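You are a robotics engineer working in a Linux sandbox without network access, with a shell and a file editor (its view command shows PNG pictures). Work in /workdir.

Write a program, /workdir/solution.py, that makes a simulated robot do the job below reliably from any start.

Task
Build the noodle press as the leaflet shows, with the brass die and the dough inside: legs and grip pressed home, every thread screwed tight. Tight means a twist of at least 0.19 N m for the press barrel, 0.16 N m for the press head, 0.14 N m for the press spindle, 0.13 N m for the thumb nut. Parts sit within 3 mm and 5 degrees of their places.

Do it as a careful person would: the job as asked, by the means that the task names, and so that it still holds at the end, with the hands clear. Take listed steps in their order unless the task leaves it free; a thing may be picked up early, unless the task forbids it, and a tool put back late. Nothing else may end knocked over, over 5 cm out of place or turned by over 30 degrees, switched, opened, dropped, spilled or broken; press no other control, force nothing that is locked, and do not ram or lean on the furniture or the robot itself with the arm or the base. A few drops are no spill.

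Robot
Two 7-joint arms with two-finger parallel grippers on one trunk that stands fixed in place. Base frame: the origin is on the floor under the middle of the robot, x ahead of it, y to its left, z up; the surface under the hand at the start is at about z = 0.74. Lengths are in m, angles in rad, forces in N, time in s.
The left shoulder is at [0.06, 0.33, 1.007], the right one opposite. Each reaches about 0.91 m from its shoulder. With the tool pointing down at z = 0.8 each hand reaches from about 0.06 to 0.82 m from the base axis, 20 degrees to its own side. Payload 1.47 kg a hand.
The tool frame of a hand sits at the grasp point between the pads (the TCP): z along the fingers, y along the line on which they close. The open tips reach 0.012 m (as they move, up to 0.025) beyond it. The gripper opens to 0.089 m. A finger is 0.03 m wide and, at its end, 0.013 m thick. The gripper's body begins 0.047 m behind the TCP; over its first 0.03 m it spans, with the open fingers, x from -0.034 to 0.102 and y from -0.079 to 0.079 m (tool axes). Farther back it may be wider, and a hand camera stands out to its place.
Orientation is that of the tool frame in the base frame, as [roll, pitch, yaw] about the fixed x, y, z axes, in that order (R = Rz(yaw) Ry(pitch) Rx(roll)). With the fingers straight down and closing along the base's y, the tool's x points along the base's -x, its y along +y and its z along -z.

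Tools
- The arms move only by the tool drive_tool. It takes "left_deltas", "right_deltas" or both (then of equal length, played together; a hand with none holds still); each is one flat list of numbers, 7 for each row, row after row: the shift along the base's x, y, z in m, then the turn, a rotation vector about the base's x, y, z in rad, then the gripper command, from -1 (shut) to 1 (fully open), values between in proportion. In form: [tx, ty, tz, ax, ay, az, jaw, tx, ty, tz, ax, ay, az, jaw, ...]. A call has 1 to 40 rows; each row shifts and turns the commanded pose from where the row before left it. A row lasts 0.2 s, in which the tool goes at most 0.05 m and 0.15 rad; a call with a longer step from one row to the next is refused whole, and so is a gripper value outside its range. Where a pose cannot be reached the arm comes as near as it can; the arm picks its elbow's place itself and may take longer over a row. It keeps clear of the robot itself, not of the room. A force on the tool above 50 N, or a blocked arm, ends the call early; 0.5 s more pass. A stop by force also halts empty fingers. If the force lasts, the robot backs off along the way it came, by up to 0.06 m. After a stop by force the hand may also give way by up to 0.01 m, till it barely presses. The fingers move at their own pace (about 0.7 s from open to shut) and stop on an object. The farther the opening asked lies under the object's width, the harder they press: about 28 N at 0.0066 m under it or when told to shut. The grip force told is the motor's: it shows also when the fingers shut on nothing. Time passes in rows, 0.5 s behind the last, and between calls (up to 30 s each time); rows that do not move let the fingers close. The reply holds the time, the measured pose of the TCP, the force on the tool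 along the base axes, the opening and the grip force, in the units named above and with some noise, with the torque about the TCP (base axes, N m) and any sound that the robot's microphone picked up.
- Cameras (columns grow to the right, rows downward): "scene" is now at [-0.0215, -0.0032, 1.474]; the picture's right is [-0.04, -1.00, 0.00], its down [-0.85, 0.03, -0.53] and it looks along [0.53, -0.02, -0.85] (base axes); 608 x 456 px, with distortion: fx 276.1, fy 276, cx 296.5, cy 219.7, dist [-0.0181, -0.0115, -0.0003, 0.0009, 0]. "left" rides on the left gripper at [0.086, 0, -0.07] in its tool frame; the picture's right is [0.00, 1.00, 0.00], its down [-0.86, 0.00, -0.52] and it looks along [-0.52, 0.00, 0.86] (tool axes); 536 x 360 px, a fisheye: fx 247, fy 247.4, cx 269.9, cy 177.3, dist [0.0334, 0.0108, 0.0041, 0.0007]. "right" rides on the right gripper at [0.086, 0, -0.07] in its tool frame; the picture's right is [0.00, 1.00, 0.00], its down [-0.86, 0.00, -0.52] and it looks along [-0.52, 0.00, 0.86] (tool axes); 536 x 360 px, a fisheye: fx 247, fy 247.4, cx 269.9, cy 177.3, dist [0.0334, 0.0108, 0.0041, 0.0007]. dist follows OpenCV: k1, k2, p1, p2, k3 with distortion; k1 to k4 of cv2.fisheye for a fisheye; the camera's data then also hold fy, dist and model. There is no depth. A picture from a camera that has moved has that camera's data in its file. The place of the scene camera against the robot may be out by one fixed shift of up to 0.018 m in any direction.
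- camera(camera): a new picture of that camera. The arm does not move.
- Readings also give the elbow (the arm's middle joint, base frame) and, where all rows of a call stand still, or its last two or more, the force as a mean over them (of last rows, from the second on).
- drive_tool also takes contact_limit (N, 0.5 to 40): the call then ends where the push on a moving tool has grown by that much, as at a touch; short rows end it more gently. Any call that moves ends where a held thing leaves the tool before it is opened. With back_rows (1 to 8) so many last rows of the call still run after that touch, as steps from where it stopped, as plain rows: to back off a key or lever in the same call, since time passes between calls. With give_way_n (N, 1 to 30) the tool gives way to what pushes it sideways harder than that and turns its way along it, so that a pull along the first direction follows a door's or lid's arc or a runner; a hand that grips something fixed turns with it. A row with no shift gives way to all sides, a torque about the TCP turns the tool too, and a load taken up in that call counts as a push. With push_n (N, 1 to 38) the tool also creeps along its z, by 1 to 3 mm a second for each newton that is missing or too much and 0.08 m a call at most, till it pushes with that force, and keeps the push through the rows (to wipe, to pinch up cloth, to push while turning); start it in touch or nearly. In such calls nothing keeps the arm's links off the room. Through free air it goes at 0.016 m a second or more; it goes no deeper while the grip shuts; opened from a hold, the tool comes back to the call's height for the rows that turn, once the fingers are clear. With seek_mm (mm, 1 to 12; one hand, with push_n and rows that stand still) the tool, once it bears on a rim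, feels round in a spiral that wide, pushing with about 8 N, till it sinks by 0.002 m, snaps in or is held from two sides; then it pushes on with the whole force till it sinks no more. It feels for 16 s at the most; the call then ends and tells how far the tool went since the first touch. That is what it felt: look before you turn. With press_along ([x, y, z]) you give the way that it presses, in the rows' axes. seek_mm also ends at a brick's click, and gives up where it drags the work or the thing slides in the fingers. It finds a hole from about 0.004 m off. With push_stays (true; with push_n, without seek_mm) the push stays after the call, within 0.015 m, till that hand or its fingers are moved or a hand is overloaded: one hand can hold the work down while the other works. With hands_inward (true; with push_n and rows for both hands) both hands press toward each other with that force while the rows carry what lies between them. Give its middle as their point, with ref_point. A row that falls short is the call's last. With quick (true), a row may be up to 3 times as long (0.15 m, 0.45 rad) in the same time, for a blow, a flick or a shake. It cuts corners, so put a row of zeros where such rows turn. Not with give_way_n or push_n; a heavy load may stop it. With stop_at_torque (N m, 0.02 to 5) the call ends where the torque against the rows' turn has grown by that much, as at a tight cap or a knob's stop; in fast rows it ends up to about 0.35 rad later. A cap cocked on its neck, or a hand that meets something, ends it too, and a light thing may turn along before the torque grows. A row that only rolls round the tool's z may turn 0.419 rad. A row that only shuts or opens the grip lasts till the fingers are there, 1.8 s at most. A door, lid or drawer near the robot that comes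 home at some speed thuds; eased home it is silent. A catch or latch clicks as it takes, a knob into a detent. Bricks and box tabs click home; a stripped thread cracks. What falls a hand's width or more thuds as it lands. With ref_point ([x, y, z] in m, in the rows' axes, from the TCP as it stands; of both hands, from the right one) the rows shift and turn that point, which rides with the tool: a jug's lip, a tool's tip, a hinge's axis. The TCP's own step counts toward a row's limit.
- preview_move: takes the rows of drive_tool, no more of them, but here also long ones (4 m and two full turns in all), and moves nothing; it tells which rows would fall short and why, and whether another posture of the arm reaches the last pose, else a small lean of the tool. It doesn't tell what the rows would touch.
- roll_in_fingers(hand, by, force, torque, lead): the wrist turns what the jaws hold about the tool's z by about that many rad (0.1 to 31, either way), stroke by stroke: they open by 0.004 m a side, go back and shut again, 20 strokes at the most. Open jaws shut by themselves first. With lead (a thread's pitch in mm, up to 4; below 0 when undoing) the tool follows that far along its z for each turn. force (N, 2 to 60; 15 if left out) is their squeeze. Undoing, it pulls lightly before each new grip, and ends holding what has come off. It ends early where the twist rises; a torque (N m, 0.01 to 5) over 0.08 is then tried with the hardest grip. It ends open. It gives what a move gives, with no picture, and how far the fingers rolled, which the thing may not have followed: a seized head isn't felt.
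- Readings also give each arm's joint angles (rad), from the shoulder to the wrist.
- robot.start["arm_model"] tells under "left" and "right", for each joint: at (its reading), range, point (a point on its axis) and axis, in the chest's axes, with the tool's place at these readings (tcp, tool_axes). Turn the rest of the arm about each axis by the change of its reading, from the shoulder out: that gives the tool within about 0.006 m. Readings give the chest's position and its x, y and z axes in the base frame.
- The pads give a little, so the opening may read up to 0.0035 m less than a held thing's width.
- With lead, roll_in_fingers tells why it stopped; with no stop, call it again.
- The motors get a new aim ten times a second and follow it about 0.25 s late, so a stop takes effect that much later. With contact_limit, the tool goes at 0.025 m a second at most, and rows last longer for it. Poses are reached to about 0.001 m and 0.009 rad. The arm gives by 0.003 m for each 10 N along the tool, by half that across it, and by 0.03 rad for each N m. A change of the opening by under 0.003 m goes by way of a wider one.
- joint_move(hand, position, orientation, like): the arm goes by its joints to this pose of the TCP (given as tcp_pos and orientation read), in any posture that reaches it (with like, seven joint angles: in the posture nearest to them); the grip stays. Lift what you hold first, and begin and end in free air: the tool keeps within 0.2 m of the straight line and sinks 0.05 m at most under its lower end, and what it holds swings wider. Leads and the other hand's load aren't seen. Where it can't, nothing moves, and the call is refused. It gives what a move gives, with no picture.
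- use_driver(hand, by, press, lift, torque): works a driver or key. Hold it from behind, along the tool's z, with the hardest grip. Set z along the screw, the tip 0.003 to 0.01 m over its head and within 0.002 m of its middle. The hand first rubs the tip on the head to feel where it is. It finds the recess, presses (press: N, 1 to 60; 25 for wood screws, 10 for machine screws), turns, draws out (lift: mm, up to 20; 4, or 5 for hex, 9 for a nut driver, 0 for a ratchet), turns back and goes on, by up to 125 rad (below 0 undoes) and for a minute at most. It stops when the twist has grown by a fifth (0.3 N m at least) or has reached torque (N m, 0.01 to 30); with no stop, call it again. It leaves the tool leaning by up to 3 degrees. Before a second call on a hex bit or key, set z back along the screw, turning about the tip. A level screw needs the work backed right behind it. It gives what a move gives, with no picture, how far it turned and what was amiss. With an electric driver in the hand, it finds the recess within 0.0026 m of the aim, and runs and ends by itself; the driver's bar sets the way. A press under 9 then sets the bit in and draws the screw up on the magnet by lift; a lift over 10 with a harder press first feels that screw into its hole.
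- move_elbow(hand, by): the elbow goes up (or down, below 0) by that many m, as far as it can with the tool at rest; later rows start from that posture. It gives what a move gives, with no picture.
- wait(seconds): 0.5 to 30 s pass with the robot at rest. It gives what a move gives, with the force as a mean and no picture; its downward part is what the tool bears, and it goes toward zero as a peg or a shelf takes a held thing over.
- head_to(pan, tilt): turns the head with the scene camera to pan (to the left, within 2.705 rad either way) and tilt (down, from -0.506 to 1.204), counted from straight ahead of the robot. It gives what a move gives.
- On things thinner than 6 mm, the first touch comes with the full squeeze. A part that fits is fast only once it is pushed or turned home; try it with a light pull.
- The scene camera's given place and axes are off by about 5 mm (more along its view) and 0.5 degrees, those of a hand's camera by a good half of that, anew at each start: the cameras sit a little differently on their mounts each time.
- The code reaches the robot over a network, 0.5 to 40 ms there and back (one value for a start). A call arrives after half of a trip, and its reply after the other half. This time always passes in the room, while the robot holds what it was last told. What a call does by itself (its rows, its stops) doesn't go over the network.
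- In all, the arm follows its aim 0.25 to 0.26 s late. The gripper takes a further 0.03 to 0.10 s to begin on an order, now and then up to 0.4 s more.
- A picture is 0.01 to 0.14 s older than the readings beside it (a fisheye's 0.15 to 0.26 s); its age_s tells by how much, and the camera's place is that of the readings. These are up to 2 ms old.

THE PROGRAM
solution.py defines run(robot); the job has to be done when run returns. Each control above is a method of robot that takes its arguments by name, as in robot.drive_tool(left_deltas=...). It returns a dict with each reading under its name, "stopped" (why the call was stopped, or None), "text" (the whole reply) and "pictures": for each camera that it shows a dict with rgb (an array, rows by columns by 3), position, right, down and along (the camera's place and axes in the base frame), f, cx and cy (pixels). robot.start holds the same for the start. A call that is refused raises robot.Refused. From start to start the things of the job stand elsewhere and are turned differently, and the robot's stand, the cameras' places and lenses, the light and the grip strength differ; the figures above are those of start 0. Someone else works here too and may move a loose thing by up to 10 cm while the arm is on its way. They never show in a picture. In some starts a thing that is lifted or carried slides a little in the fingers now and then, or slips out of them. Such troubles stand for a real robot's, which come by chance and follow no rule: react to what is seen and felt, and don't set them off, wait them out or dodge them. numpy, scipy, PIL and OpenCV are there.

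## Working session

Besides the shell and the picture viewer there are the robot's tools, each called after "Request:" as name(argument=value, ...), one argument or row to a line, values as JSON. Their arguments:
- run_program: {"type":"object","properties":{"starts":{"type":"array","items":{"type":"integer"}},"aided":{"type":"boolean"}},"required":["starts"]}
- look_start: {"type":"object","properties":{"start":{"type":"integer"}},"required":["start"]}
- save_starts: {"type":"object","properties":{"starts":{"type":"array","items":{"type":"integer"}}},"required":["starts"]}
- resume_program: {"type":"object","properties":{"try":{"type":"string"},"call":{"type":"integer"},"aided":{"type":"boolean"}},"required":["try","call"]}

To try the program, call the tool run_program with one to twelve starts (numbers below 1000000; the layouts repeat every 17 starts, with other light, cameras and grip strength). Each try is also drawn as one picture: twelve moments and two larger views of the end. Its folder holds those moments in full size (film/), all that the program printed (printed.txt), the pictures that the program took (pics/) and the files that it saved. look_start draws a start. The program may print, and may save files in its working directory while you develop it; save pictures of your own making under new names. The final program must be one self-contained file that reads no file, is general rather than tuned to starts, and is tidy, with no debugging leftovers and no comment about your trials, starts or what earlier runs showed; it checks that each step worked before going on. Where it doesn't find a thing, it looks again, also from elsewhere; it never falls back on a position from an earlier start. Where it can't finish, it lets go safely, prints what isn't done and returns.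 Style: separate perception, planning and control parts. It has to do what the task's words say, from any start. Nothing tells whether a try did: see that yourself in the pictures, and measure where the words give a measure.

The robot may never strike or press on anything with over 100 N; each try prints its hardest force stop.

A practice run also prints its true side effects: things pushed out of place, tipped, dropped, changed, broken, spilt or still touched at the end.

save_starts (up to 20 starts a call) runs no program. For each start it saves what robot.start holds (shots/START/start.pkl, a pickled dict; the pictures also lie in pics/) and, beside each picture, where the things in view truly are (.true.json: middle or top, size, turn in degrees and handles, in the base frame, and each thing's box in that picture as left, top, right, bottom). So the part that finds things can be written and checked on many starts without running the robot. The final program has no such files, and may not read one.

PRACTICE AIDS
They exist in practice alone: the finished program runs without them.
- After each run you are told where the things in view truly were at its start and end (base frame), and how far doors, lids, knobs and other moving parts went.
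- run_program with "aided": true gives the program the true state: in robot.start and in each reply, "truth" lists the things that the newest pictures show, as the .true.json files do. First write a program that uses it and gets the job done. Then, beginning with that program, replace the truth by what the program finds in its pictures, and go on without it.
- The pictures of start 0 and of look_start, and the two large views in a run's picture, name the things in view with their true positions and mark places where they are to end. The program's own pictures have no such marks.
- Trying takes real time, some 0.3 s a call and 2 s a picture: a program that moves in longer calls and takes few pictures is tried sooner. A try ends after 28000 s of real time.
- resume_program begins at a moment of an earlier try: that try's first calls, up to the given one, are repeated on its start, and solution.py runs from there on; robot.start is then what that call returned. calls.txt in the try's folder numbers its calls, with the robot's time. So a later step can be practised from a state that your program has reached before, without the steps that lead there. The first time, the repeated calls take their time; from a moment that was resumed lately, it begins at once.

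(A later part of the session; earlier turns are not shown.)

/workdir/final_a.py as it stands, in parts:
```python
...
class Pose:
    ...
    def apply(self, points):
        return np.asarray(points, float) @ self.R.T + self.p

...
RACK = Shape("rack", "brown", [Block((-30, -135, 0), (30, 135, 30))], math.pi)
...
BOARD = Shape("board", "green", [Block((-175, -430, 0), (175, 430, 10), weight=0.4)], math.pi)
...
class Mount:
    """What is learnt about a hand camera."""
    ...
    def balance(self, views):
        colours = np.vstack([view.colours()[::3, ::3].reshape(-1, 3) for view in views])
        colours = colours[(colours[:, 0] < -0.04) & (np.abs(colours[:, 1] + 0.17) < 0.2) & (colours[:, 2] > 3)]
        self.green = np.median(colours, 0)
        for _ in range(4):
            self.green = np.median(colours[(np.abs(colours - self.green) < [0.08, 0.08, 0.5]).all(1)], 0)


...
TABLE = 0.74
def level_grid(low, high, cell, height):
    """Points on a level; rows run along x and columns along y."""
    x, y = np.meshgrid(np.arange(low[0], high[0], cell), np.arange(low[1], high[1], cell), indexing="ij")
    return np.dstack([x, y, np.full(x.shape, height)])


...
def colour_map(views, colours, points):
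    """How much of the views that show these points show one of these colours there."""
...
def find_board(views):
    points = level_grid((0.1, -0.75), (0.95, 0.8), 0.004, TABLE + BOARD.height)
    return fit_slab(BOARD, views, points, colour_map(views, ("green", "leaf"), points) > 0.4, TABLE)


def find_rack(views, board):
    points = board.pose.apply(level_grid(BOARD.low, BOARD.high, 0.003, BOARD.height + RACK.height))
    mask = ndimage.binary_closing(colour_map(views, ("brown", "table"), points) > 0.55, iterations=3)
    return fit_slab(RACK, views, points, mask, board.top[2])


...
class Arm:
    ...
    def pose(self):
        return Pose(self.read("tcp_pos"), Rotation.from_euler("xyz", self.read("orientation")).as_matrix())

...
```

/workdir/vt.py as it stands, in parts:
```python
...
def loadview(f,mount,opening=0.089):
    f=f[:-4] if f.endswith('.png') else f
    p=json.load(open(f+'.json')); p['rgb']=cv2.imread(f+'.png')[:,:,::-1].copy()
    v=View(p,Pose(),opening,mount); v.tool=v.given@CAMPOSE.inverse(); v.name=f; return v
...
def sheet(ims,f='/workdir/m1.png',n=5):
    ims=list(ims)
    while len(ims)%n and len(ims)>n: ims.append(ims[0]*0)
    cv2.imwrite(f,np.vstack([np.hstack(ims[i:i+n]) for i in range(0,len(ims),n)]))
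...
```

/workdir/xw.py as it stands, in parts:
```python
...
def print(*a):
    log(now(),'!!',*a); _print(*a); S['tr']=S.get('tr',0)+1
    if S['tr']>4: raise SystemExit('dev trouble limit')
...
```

View /workdir/m1.png

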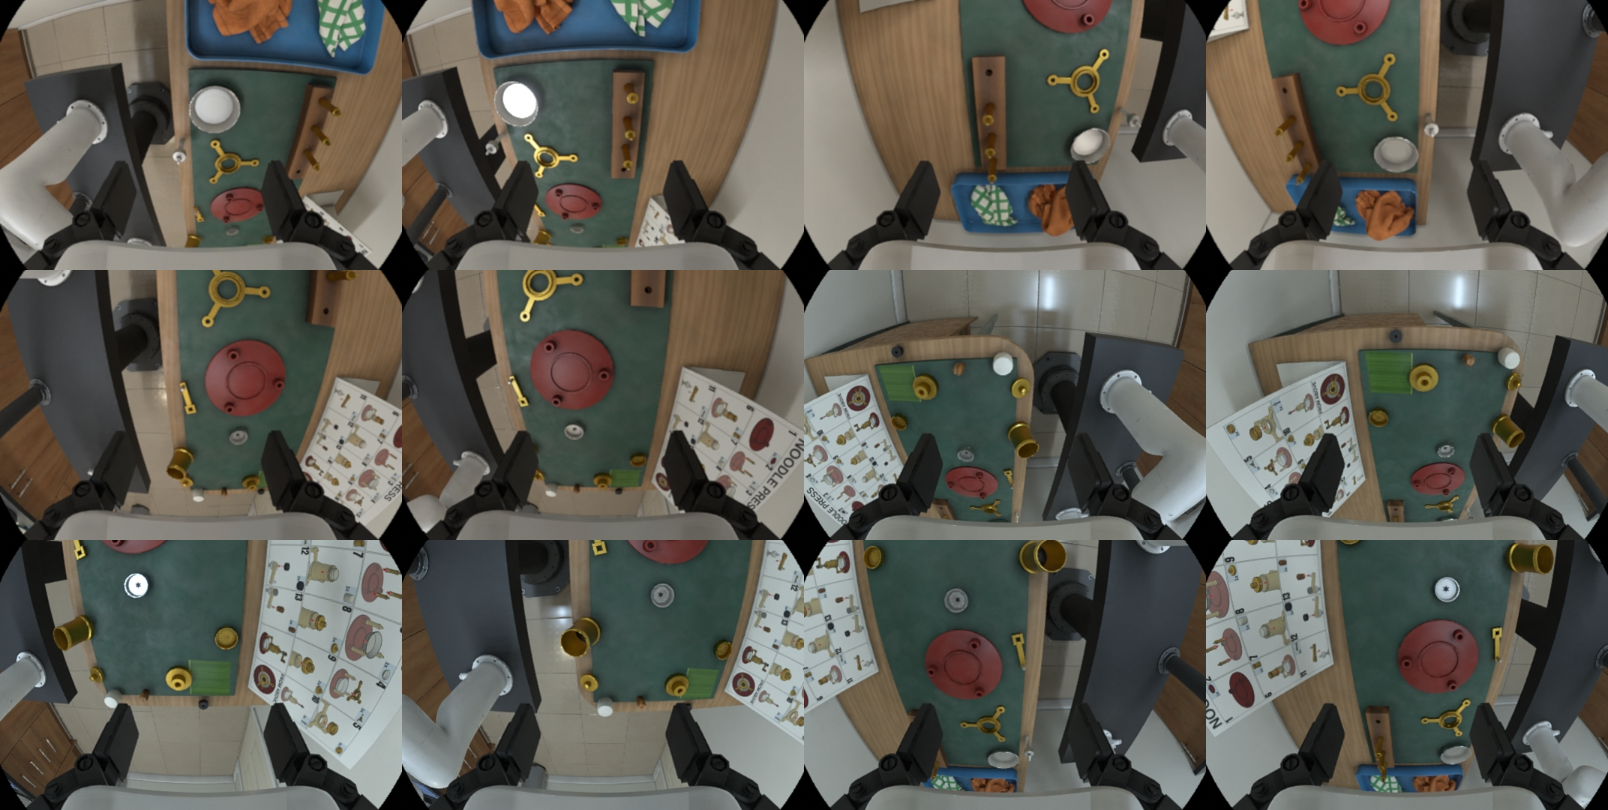

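```bash
cd /workdir && export OMP_NUM_THREADS=1 OPENBLAS_NUM_THREADS=1 && cat runs/033_start208/calls.txt | head -40 && cat > h2.py <<'E'
from vt import *
fs=sorted(glob.glob('runs/033_start208/pics/0*_[lr]*.png'))
fs=[f for f in fs if '000_' not in f]
ims=[]
for part in (fs[:12],fs[12:]):
    M={'left':Mount(),'right':Mount()}
    vs=[loadview(f,M['left' if 'left' in f else 'right']) for f in part]
    for m in M.values(): m.balance([v for v in vs if v.mount is m]); print(m.green)
    points = level_grid((0.1, -0.75), (0.95, 0.8), 0.004, TABLE + BOARD.height)
    cm=colour_map(vs, ("green", "leaf"), points)
    ims.append(cv2.resize((cm*255).astype(np.uint8)[::-1,::-1],None,fx=2,fy=2))
    b=find_board(vs); print(b and (b.pose.p,b.pose.yaw,b.support))
    if b:
        r=find_rack(vs,b); print(r and (r.pose.p,r.pose.yaw,r.support))
        points = b.pose.apply(level_grid(BOARD.low, BOARD.high, 0.003, BOARD.height + RACK.height))
        c=colour_map(vs, ("brown", "table"), points)
        im=cv2.resize((c*255).astype(np.uint8)[::-1,::-1],ims[-1].shape[::-1]); ims.append(im)
sheet(ims,n=2)
E
python3 h2.py
```

```text
1 3.3 s joint_move
2 8.4 s joint_move
3 8.4 s camera
4 10.7 s joint_move
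5 10.7 s camera
6 15.3 s joint_move
7 15.3 s camera
8 17.1 s joint_move
9 17.1 s camera
10 21.5 s joint_move
11 21.5 s camera
12 23.1 s joint_move
13 23.1 s camera
14 26.4 s joint_move
15 28.6 s joint_move
16 28.6 s camera
17 30.9 s joint_move
18 31.0 s camera
19 35.5 s joint_move
20 35.5 s camera
21 37.2 s joint_move
22 37.2 s camera
23 41.6 s joint_move
24 41.6 s camera
25 43.8 s joint_move
26 43.8 s camera
27 50.4 s joint_move
28 54.0 s joint_move
29 54.0 s camera
30 58.4 s joint_move
31 58.5 s camera
32 60.5 s joint_move
33 60.5 s camera
34 64.7 s joint_move
35 64.7 s camera
36 70.5 s joint_move
37 70.5 s camera
38 73.8 s joint_move
39 73.8 s camera
40 75.5 s joint_move
[-0.1999 -0.1128  4.3448]
[-0.0563 -0.0078  5.0623]
(array([ 0.5246, -0.5099,  0.74  ]), -1.5746774967344088, np.float64(0.19453764514021457))
None
[-0.1983 -0.1135  4.3112]
[-0.0542 -0.0108  5.0064]
(array([ 0.5252, -0.3447,  0.74  ]), -1.552770375681832, np.float64(0.15032722722555378))
None
```

View /workdir/m1.png

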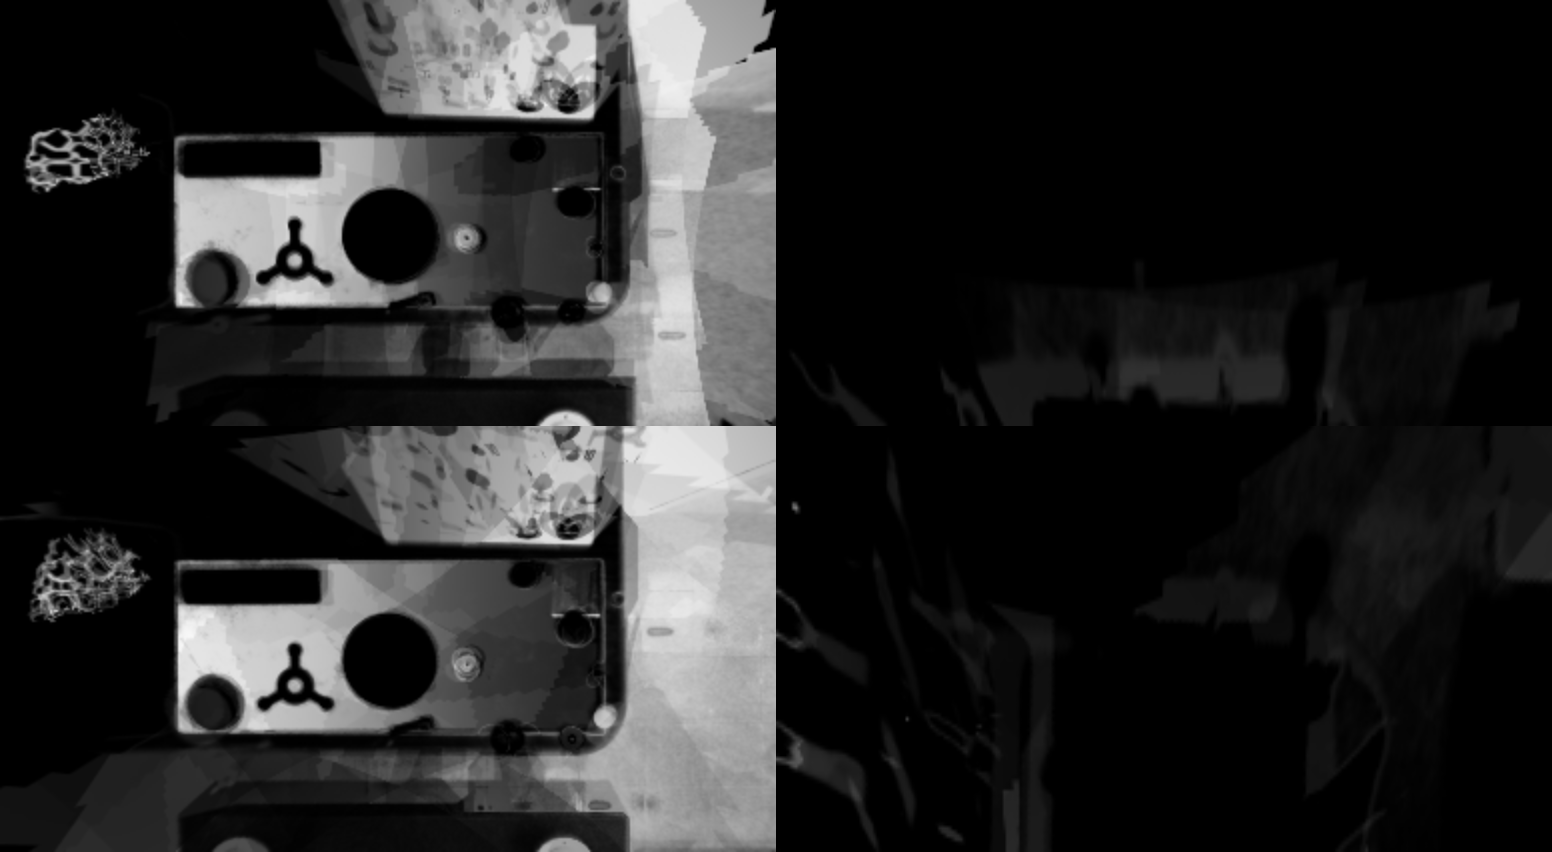

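View /workdir/runs/033_start208/film.png

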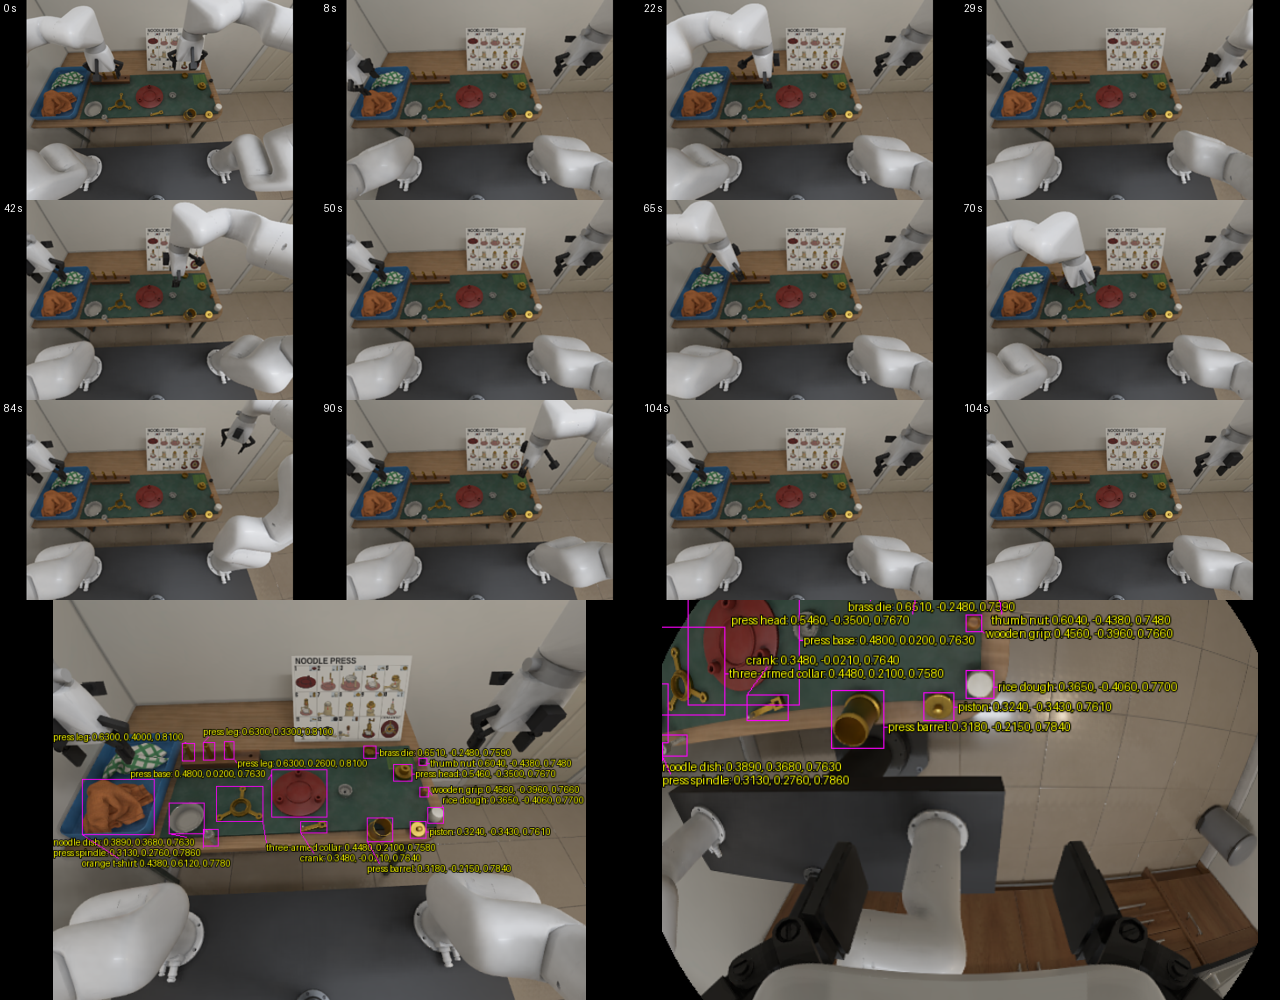

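```bash
cd /workdir && export OMP_NUM_THREADS=1 OPENBLAS_NUM_THREADS=1 && cat rv.py && cat src/00_head.py && sed -n 1,140p src/60_build.py && ls -d runs/*/rec.pkl | wc -l && df -h /workdir | tail -1
```

```text
"""replay of recorded views"""
from ds import *
import glob as _g
SH={s.name:s for s in LOOSE_PARTS+[RACK,BOARD]}
class Rec:
    def __init__(s,run,S):
        d=pickle.load(open(f'/workdir/runs/{run:03d}_start{S}/rec.pkl','rb')); s.d=d; s.rec=d['rec']; s.M={}
        for h,(p,R,g) in d['mounts'].items(): m=s.M[h]=Mount(); m.fix=Pose(p,R); m.green=g
    def view(s,n):
        r=s.rec[n]; p=dict(r['pic']); p['rgb']=cv2.imdecode(p['rgb'],1); v=View(p,Pose(r['p'],r['R']),r['opening'],s.M[r['hand']]); v.n=n; return v
    def world(s,n):
        def B(x):
            b=Body(SH[x[0]],Pose(x[1],x[2])); b.sure=x[3]; return b
        d=s.rec[n]['world']; w=World.__new__(World); w.board=B(d['board']); w.rack=B(d['rack']); w.press=[B(x) for x in d['press']]; w.loose=[B(x) for x in d['loose']]; w.clutter=s.d['clutter']; return w
    def load(s,n):
        l=s.rec[n]['load']; return l and Body(SH[l[0]],Pose(l[1],l[2]))
    def true(s,n,shape,near=None):
        ts=[t for t in s.rec[n]['truth'] if NAMES.get(t['name']) is shape]
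        return true_body(min(ts,key=lambda t:0 if near is None else np.linalg.norm(near-t['centre'])))
"""Builds the noodle press of the leaflet with two arms.

The file has four parts:
  MODELS      the shapes of the parts and of the hand
  PERCEPTION  finds the parts in the hand cameras' pictures and measures their poses
  PLANNING    chooses hands, grasps and arm postures that keep clear of the other things
  CONTROL     moves the arms, carries out the leaflet's steps and checks each one

Lengths are in m and angles in rad; the outlines of the parts are given in mm.
"""
import contextlib
import functools
import itertools
import math
import re

import cv2
import numpy as np
from scipy import ndimage
from scipy.spatial import cKDTree
from scipy.spatial.transform import Rotation

MM = 0.001
UP = np.array([0.0, 0.0, 1.0])
HANDS = ("left", "right")


def turn(vector):
    """The rotation matrix of a rotation vector."""
    return cv2.Rodrigues(np.asarray(vector, float))[0]


def rotvec(matrix):
    return Rotation.from_matrix(matrix).as_rotvec()


def yaw_turn(angle):
    return turn(angle * UP)


def unit(vector):
    vector = np.asarray(vector, float)
    return vector / (np.linalg.norm(vector, axis=-1, keepdims=True) + 1e-12)


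def wrap(angle, period=2 * math.pi):
    return (angle + period / 2) % period - period / 2


def swing(a, b):
    """The least rotation that takes direction a to direction b."""
    axis = np.cross(a, b)
    if np.linalg.norm(axis) < 1e-9:
        return np.eye(3) if np.dot(a, b) > 0 else turn(math.pi * unit(np.cross(a, [0.6, 0.8, 0.1])))
    return turn(unit(axis) * math.atan2(np.linalg.norm(axis), np.dot(a, b)))


def box_corners(low, high):
    return np.where(np.arange(8)[:, None] & [1, 2, 4], high, low)


class Pose:
    """A place p and an orientation R."""

    def __init__(self, p=(0.0, 0.0, 0.0), R=None):
        self.p = np.array(p, float)
        self.R = np.eye(3) if R is None else np.array(R, float)

    def __matmul__(self, other):
        return Pose(self.p + self.R @ other.p, self.R @ other.R)

    def inverse(self):
        return Pose(-self.R.T @ self.p, self.R.T)

    def apply(self, points):
        return np.asarray(points, float) @ self.R.T + self.p

    def local(self, points):
        return (np.asarray(points, float) - self.p) @ self.R

    def shifted(self, shift):
        return Pose(self.p + shift, self.R)

    def raised(self, height):
        return Pose(self.p + height * UP, self.R)

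    def turned(self, rotation, about):
        return Pose(about + rotation @ (self.p - about), rotation @ self.R)

    @property
    def axis(self):
        return self.R[:, 2]

    @property
    def yaw(self):
        return math.atan2(self.R[1, 0], self.R[0, 0])

    @property
    def tilt(self):
        return math.acos(np.clip(self.R[2, 2], -1, 1))


class Builder:
    """Carries out the leaflet's steps."""

    ATTEMPTS = 6
    TWIST_MARGIN = 1.5
    # Where the left hand stands for a survey: x, y and the bearing in which it looks. The right hand mirrors it.
    SURVEYS = ([(0.36, 0.44, -1.57), (0.58, 0.42, -1.57), (0.60, 0.20, 1.57), (0.36, 0.18, 1.57), (0.38, 0.10, -1.57),
                (0.55, 0.08, -1.57)],
               [(0.33, 0.40, 0.6), (0.58, 0.44, -2.4), (0.60, 0.25, 2.4), (0.42, 0.26, -0.8), (0.33, 0.12, 0.5),
                (0.56, 0.10, 3.0)])

    def __init__(self, robot):
        self.link = Link(robot)
        self.arms = [Arm(self.link, hand) for hand in HANDS]
        self.world = self.planner = None
        self.surveys = 0
        self.last_seen = None       # where the part of the present step was last known to be

    def build(self):
        to_do = list(STEPS)
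        try:
            self.get_to_know_table()
            while to_do:
                self.carry_out(to_do[0])
                to_do.pop(0)
            self.mind_dish()
            report = "The noodle press is built."
        except Exception as trouble:    # whatever it is, the hands must still let go and stand clear
            names = [step.shape.name for step in to_do] or [DISH.name]
            report = f"Stopped: {trouble}. Not in place: {', '.join(names)}."
        self.stand_clear()
        print(report)

    # Moving about

    def travel(self, arm, goal, opening=None):
        """Parks the other hand, and brings this one to a pose."""
        self.make_way(arm)
        self.move(arm, goal, arm.opening if opening is None else opening)

    def move(self, arm, goal, opening):
        """Brings a hand to a pose, over the things in between; an empty one opens as asked on its way down."""
        ups, across, downs = self.planner.route(arm, goal, opening)
        rise, fall = ([pose for pose, _, _ in stations] for stations in (ups, downs))
        legs = [([pose for pose, _ in self.planner.sweep(arm.kinematics, start, end)[1:-1]] + [last], end)
                for (_, start, _), (last, end, _) in zip(across, across[1:])]
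        if arm.load:
            arm.glide(*rise, *[pose for poses, _ in legs for pose in poses], *fall, speed=0.7)
            return
        if rise:
            arm.glide(*rise, rest=0)
        for poses, angles in legs:
            try:
                arm.swing_to(poses[-1], angles)
            except Refusal:
                arm.glide(*poses)
        arm.asked = opening
        if fall or abs(opening - arm.opening) > 0.004:
            arm.glide(*fall, goal)

    def check_reached(self, arm, goal):
        """Where an arm has stopped short of a pose, it is not sent there again."""
        if np.linalg.norm(arm.pose.p - goal.p) > 0.008 or np.linalg.norm(rotvec(arm.pose.R @ goal.R.T)) > 0.1:
            self.planner.shortfalls.append((arm.kinematics, goal))
            raise Trouble(f"the {arm.hand} arm does not get there")

    def make_way(self, arm):
        for other in self.arms:
            if other is not arm:
                self.park(other)

    def park(self, arm):
        if arm.parked:
            return
        if self.planner:
            self.move(arm, arm.parking, arm.opening)
        else:
            arm.swing_to(arm.parking, arm.parked_angles)

    def stand_clear(self):
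        """Puts down whatever is still held and parks both hands."""
        for arm in sorted(self.arms, key=lambda arm: not arm.load):
            with contextlib.suppress(Trouble):
                self.free_hand(arm)
            try:
                self.park(arm)
            except Trouble:
                with contextlib.suppress(Trouble):
                    arm.glide(arm.pose.raised(0.08), speed=0.5)

    # Looking

    def survey(self):
        """Pictures of the whole table from both hands, from other places than the last time."""
        views = []
        places = self.SURVEYS[self.surveys % len(self.SURVEYS)]
        self.surveys += 1
        for arm in [arm for arm in self.arms if not arm.load]:
            self.make_way(arm)
            for x, y, bearing in places:
                pose = Pose([x, arm.side * y, 1.05], pointing_down(arm.side * bearing))
                if self.planner:
                    pose = self.planner.clear_above(arm, pose, WIDEST)
                    if not pose:
                        continue
                    self.travel(arm, pose, WIDEST)
                else:
                    angles = arm.kinematics.solve(pose)
                    if angles is None:
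                        continue
                    with contextlib.suppress(Refusal):
                        arm.swing_to(pose, angles)
                views.append(arm.look())
        return views

    def get_to_know_table(self):
        views = self.survey()
        try:
            self.world = World(views)
        except Trouble:
            self.world = World(views + self.survey())
        self.planner = Planner(self.world, self.arms)
        for arm in reversed(self.arms):
            views += self.look_round(self.world.press[0].pose.p, arm)
        self.world.calibrate(views)

    def look_round(self, place, arm=None):
        """Close pictures of a place from several sides."""
        arm, views = arm or self.planner.nearest_arm(place), []
        for pose in self.planner.lookouts(arm, place, WIDEST):
            self.travel(arm, pose, WIDEST)
            views.append(arm.look())
        return views

    def seek(self, shape):
        """Looks for a part that has gone astray: first where it was last, then all over the table."""
        place, self.last_seen = self.last_seen, None
        if place is not None and self.world.find_near(shape, self.look_round(place), place):
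            return
        for _ in self.SURVEYS:
76
/dev/vda        252G  3.1G   79G   4% /
```

```bash
cd /workdir && sed -n 140,480p src/60_build.py
```

```text
        for _ in self.SURVEYS:
            self.world.revise(self.survey())
            if shape not in self.world.missing():
                return
        if not self.world.loose_parts(shape):
            raise Lost(f"the {shape.name} is not to be seen")

    # Taking a part

    def fetch(self, step):
        """Takes a step's part up, by a stop on the board if it lies badly or out of the right hand's reach."""
        for _ in range(10):
            if step.shape in self.world.missing():
                self.seek(step.shape)
            bodies = self.world.loose_parts(step.shape)
            doubtful = [body for body in bodies if not body.sure]
            if doubtful:
                self.doubt(doubtful[0])
                continue
            move = self.planner.next_move(bodies, step)
            if not move:
                self.planner.shortfalls.clear()
                raise Trouble(f"no hand can bring the {step.shape.name} to its place")
            if not self.approach(move):
                self.doubt(move.body)
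                continue
            self.take(move, step)
            if move.final:
                return move
            self.put_down(move.arm, move.target)
        raise Trouble(f"the {step.shape.name} does not stay where it was seen")

    def doubt(self, body):
        """Forgets a part's pose, so that it is looked for afresh."""
        self.world.loose.remove(body)
        self.last_seen = body.middle

    def approach(self, move):
        """Brings the open fingers round a part; false if a last look does not show it there."""
        arm, body, grasp = move.arm, move.body, move.grasp
        above = backed(body.pose @ grasp.tool, grasp.standoff)
        self.travel(arm, above, grasp.opening)
        self.check_reached(arm, above)
        if not self.world.confirm(body, [arm.look()]):
            return False
        tool = body.pose @ grasp.tool
        arm.glide(backed(tool, grasp.standoff - 0.005), rest=0)
        touched = arm.drive(creep(tool.p - arm.pose.p, 0.004) + still(1), contact_limit=4)
        if np.linalg.norm(tool.p - arm.pose.p) < (0.003 if touched else 0.005):
            return True
        if touched:
            self.doubt(body)
            self.planner.failures.append(tool)
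        else:
            self.planner.shortfalls.append((arm.kinematics, tool))
        arm.glide(backed(tool, grasp.standoff), speed=0.5)
        raise Trouble(f"the fingers do not get round the {body.shape.name}")

    def close_on(self, move):
        arm, body, grasp = move.arm, move.body, move.grasp
        arm.set_opening(0)
        if not -0.0045 < arm.opening - grasp.width < 0.005:
            self.doubt(body)
            self.planner.failures.append(arm.pose)
            arm.set_opening(grasp.opening)
            arm.glide(backed(arm.pose, grasp.standoff), speed=0.5)
            raise Trouble(f"the fingers did not close on the {body.shape.name} as they should")
        planned = grasp.tool.inverse()
        arm.load, arm.grasp, arm.snapped = body, grasp, False
        arm.grip = planned.shifted((arm.pose.local(body.pose.p) - planned.p) * [1, 0, 1])
        self.world.loose.remove(body)

    def take(self, move, step):
        arm, body = move.arm, move.body
        self.close_on(move)
        if body.threaded:
            arm.roll(-2 * math.pi * (step.rest / MM / step.pitch + 1), step.pitch, 2 * self.TWIST_MARGIN * step.twist)
            arm.set_opening(0)
            body.threaded = False
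        out = body.pose.axis if body.shape in SLENDER and body.pose.tilt < 0.8 else UP
        arm.glide(arm.pose.shifted(0.03 * out), speed=0.5, rest=0)

    def bring_over(self, arm, target, height, keen=False):
        """Carries the load over a target, and measures there how it sits in the fingers; gives the view."""
        above = arm.tool_for(target).raised(height)
        self.travel(arm, above)
        self.check_reached(arm, above)
        body, view = arm.load, arm.look()
        body.pose = arm.load_pose
        self.world.cover([body])
        arm.grip = measure_grip(body, arm.grip, view, keen or body.shape is DISH)
        body.pose = arm.load_pose
        return view

    def let_go(self, arm):
        """Opens the fingers a little and draws them off the part."""
        body, arm.load = arm.load, None
        body.pose = arm.load_pose
        self.last_seen = body.middle
        arm.set_opening(arm.grasp.loosened)
        arm.glide(backed(arm.pose, arm.grasp.standoff), speed=0.5)
        return body

    def put_down(self, arm, target):
        """Sets the load on the board."""
        self.bring_over(arm, target, Planner.HOVER)
        body = arm.load
        target = Pose(target.p, swing(body.pose.axis, target.axis) @ body.pose.R)
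        arm.glide(arm.tool_for(target).raised(0.008), speed=0.5, rest=0)
        arm.drive(creep(-0.014 * UP, 0.002), contact_limit=2)
        self.let_go(arm)
        body.pose = resting(body.shape, np.r_[body.middle[:2], self.world.board.top[2]], target.R)
        body.sure = target.tilt < 0.02
        self.world.loose.append(body)

    def free_hand(self, arm):
        """Sets any load on a free spot or, with no way there, on whatever lies under it."""
        try:
            if arm.load:
                self.put_down(arm, self.planner.spot_for_load(arm))
        except Trouble:
            if not arm.load:
                raise
            arm.drive(creep((TABLE - arm.pose.p[2]) * UP, 0.005), contact_limit=3)
            self.let_go(arm)

    # Fitting a part

    def carry_out(self, step):
        """Does a step; after a mishap it frees the hands, looks at how things stand and tries again."""
        self.last_seen = None
        for attempt in range(self.ATTEMPTS):
            try:
                if not (attempt and self.recover(step, attempt)):
                    self.fit(step)
                return
            except Lost:
                raise
            except Trouble as trouble:
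                print(f"Fitting the {step.shape.name}: {trouble}.")
                if isinstance(trouble, Slip):
                    self.last_seen = np.r_[trouble.place[:2], TABLE + 0.03]
        raise Trouble(f"the {step.shape.name} could not be fitted")

    def recover(self, step, attempt):
        """True if the part turns out to lie in its place already."""
        for arm in self.arms:
            self.free_hand(arm)
        body = Body(step.shape, self.world.seat_of(step))
        body.threaded = step.joint == "screwed"
        astray = self.last_seen is not None and step.shape in self.world.missing()
        if astray and np.linalg.norm((self.last_seen - body.pose.p)[:2]) < 0.04:
            if step.joint == "let in" and self.tamp(self.planner.nearest_arm(body.top), body, step):
                return True
            seen = self.see_at_seat(body, step, self.look_round(body.middle))
            if seen and self.sits(seen, body) and step.joint == "laid" and body.shape is not CRANK:
                self.world.press.append(body)
                return True
            if seen:
                self.world.loose.append(seen)
        if attempt % 2 == 0:
            self.world.revise(self.survey())
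        return False

    def fit(self, step):
        move = self.fetch(step)
        arm = move.arm
        self.insert(move, step)
        if step.joint == "pressed":
            self.press_home(arm, step)
        if step.joint == "screwed":
            arm = self.screw_tight(move, step)
        body = self.let_go(arm)
        if not (step.joint == "let in" and self.tamp(arm, body, step)):
            self.check_fitted(body, step, [arm.look()])

    def insert(self, move, step):
        """Lowers the load into its seat as far as it goes without pressing or turning."""
        arm, body = move.arm, move.body
        target, hover, surveyed = move.target, step.entry - step.rest + Planner.HOVER, False
        for attempt in range(3):
            view = self.bring_over(arm, target, hover, keen=attempt > 0)
            if not self.world.locate_press([view], [body]) and not surveyed:
                on_base, surveyed = self.world.press[0].pose.inverse() @ target, True
                self.world.find_press(self.survey())
                view = self.bring_over(arm, self.world.press[0].pose @ on_base, hover)
                self.world.locate_press([view], [body])
            seat = self.world.seat_of(step, [view], [body])
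            R = swing(body.pose.axis, UP) @ body.pose.R
            if body.shape in FITTING_TURN:
                R = yaw_turn(-wrap(Pose(R=R).yaw - seat.yaw, FITTING_TURN[body.shape])) @ R
            target = Pose(seat.p + step.rest * UP, R)
            above = step.entry - step.rest + 0.005
            arm.glide(arm.tool_for(target).raised(above), speed=0.5, rest=0)
            beyond = 0.0 if step.joint == "let in" else 0.004
            touched = arm.drive(creep(-(above + beyond) * UP, 0.002), give_way_n=2, contact_limit=5)
            if body.shape is DISH:      # held by its rim, it bears no push; the ring on the base guides it in
                return
            if touched and not arm.snapped and arm.load_pose.p[2] > target.p[2] + 0.002:
                arm.drive(still(4), push_n=8, seek_mm=3, press_along=[0, 0, -1])
                if step.joint == "let in":      # deeper in the barrel, the fingers have no room to open
                    arm.glide(arm.pose.raised(max(0.0, target.p[2] - arm.load_pose.p[2])), speed=0.3)
            if arm.snapped or arm.load_pose.p[2] < target.p[2] + 0.003:
                return
            arm.glide(arm.pose.raised(0.015), speed=0.4, rest=0)
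        raise Trouble("it does not go in")

    def tamp(self, arm, body, step):
        """Nudges a part down the barrel with the shut fingertips; true if they feel its top at the right height."""
        body.pose = self.world.seat_of(step)
        R = swing(arm.pose.axis, -UP) @ arm.pose.R
        on_top = Pose(body.top + tip_reach(0) * UP, R)
        outside = Pose(self.world.fitted(BARREL).top + (tip_reach(0) + 0.03) * UP, R)
        self.travel(arm, outside, 0.0)
        if arm.opening > 0.005:
            raise Trouble("the fingers do not shut")
        for x, y in (0, 0), (0.005, 0), (-0.005, 0), (0, 0.006), (0, -0.006), (0, 0):
            arm.glide(on_top.shifted(R @ [x, y, 0]).raised(0.02), speed=0.5)
            arm.drive(creep(-0.026 * UP, 0.002), contact_limit=5)
            if arm.pose.p[2] > on_top.p[2] + 0.0015:
                arm.drive(still(4), push_n=12)
            excess = arm.pose.p[2] - on_top.p[2]
            arm.glide(arm.pose.raised(0.02 - excess), speed=0.5, rest=0)
            if excess < 0.0015:
                break
        arm.glide(outside, speed=0.5)
        if -0.004 < excess < 0.0015 or excess > 0 and body.shape is DOUGH:      # the piston may yet right the dough
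            self.world.press.append(body)
        return body in self.world.press

    def press_home(self, arm, step):
        """Pushes until the part is heard to snap in."""
        for force in (10, 13, 16):
            if not arm.snapped:
                arm.drive(still(4), push_n=force, press_along=[0, 0, -1])
        if not arm.snapped:
            arm.glide(arm.pose.raised(step.entry + 0.008), speed=0.2)
            raise Trouble("it does not snap home")

    def screw_tight(self, move, step):
        """Turns the part until it twice bears the twist asked for; gives the arm that holds it."""
        arm, body = move.arm, move.body
        seat = self.world.seat_of(step)
        if arm.pose.axis[2] > -math.cos(0.1):
            self.let_go(arm)
            body.pose, body.sure = seat.raised(step.rest), True
            self.world.loose.append(body)
            move = self.planner.regrasp(body)
            if not move or not self.approach(move):
                raise Trouble("it cannot be gripped along its axis")
            self.close_on(move)
            arm = move.arm
        straight = Grasp(body.shape, PINCHES[body.shape][0])
        on_seat = Pose(seat.p + straight.tool.p, swing(arm.pose.axis, -UP) @ arm.pose.R)
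        turns, tight, body.threaded = 0.0, 0, True
        while tight < 2 and turns < step.rest / MM / step.pitch + 4:
            if turns or np.linalg.norm((arm.pose.p - on_seat.p)[:2]) > 0.002:
                arm.asked = arm.grasp.loosened
                arm.drive(still(not turns))
                arm.glide(on_seat.raised(max(0.0, step.rest - turns * step.pitch * MM) * (not tight)))
            rolled, stopped = arm.roll(0.6 if tight else 4 * math.pi, step.pitch, self.TWIST_MARGIN * step.twist)
            turns += rolled / (2 * math.pi) + 0.01
            if stopped and "twist" not in stopped:
                break
            tight = tight + 1 if stopped else 0
        if tight < 2:
            self.let_go(arm)
            raise Trouble("its thread does not draw tight")
        return arm

    # Checking

    def see_at_seat(self, body, step, views):
        """The part as the views show it at its seat, or None; the body itself is put where it ought to be."""
        self.world.locate_press(views, [body])
        seat = self.world.seat_of(step)
        yaw = Pose(R=swing(body.pose.axis, UP) @ body.pose.R).yaw
        body.pose = Pose(seat.p, yaw_turn(yaw - wrap(yaw - seat.yaw, COLLAR.period) * (body.shape is COLLAR)))
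        seen = self.world.measure_fitted(body, step, views)
        seen.sure, seen.threaded = True, body.threaded
        return seen if seen.support > 0.47 else None

    @staticmethod
    def sits(seen, body):
        aside, above = np.linalg.norm((seen.middle - body.middle)[:2]), seen.middle[2] - body.middle[2]
        if body.shape is CRANK:
            return abs(above) < 0.008 and seen.pose.tilt < CRANK_DROOP + 0.09
        return aside < 0.0027 and -0.004 < above < (0.0015 if body.shape is DISH else 0.0025) and seen.pose.tilt < 0.07

    def check_fitted(self, body, step, views):
        """Looks whether the part sits in its place; from then on it counts as a part of the press."""
        seen = self.see_at_seat(body, step, views)
        if not (seen and self.sits(seen, body)) or body.shape is SPINDLE:
            self.world.loose.append(body)
            try:
                views = views + self.look_round(body.top)
            finally:
                self.world.loose.remove(body)
            seen = self.see_at_seat(body, step, views)
        if not seen:
            raise Trouble("it is not to be seen in its place")
        if not self.sits(seen, body):
            self.world.loose.append(seen)
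            raise Trouble("it does not sit down in its place")
        self.world.press.append(body)
        if body.shape is SPINDLE:
            self.world.measure_turn(body, views, np.arange(6) * SPINDLE.period / 6)
        if body.shape is NUT:
            self.world.measure_turn(self.world.fitted(CRANK), views, (-0.1, -0.05, 0.0, 0.05, 0.1))

    def mind_dish(self):
        """A part that fell may have knocked the dish out of its ring: looks, and pushes it back."""
        step = next(step for step in STEPS if step.shape is DISH)
        dish = self.world.fitted(DISH)
        for _ in range(self.ATTEMPTS):
            views = self.look_round(dish.middle)
            self.world.locate_press(views)
            dish.pose = self.world.seat_of(step)
            seen = self.world.measure_dish(views)
            away = (seen.middle - dish.middle) * [1, 1, 0]
            if seen.support < 0.4:
                raise Trouble("the dish is not to be seen")
            if np.linalg.norm(away) < 0.003:
                return
            dish.pose = seen.pose
            arm, (outside, start, end) = self.planner.push_on(dish, away)
            self.travel(arm, outside, 0.0)
            arm.glide(start, speed=0.4)
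            arm.drive(creep(end.p - arm.pose.p, 0.002), contact_limit=3)
            arm.glide(start, outside, speed=0.4)
        raise Trouble("the dish does not go back into its ring")


def run(robot):
    Builder(robot).build()
```

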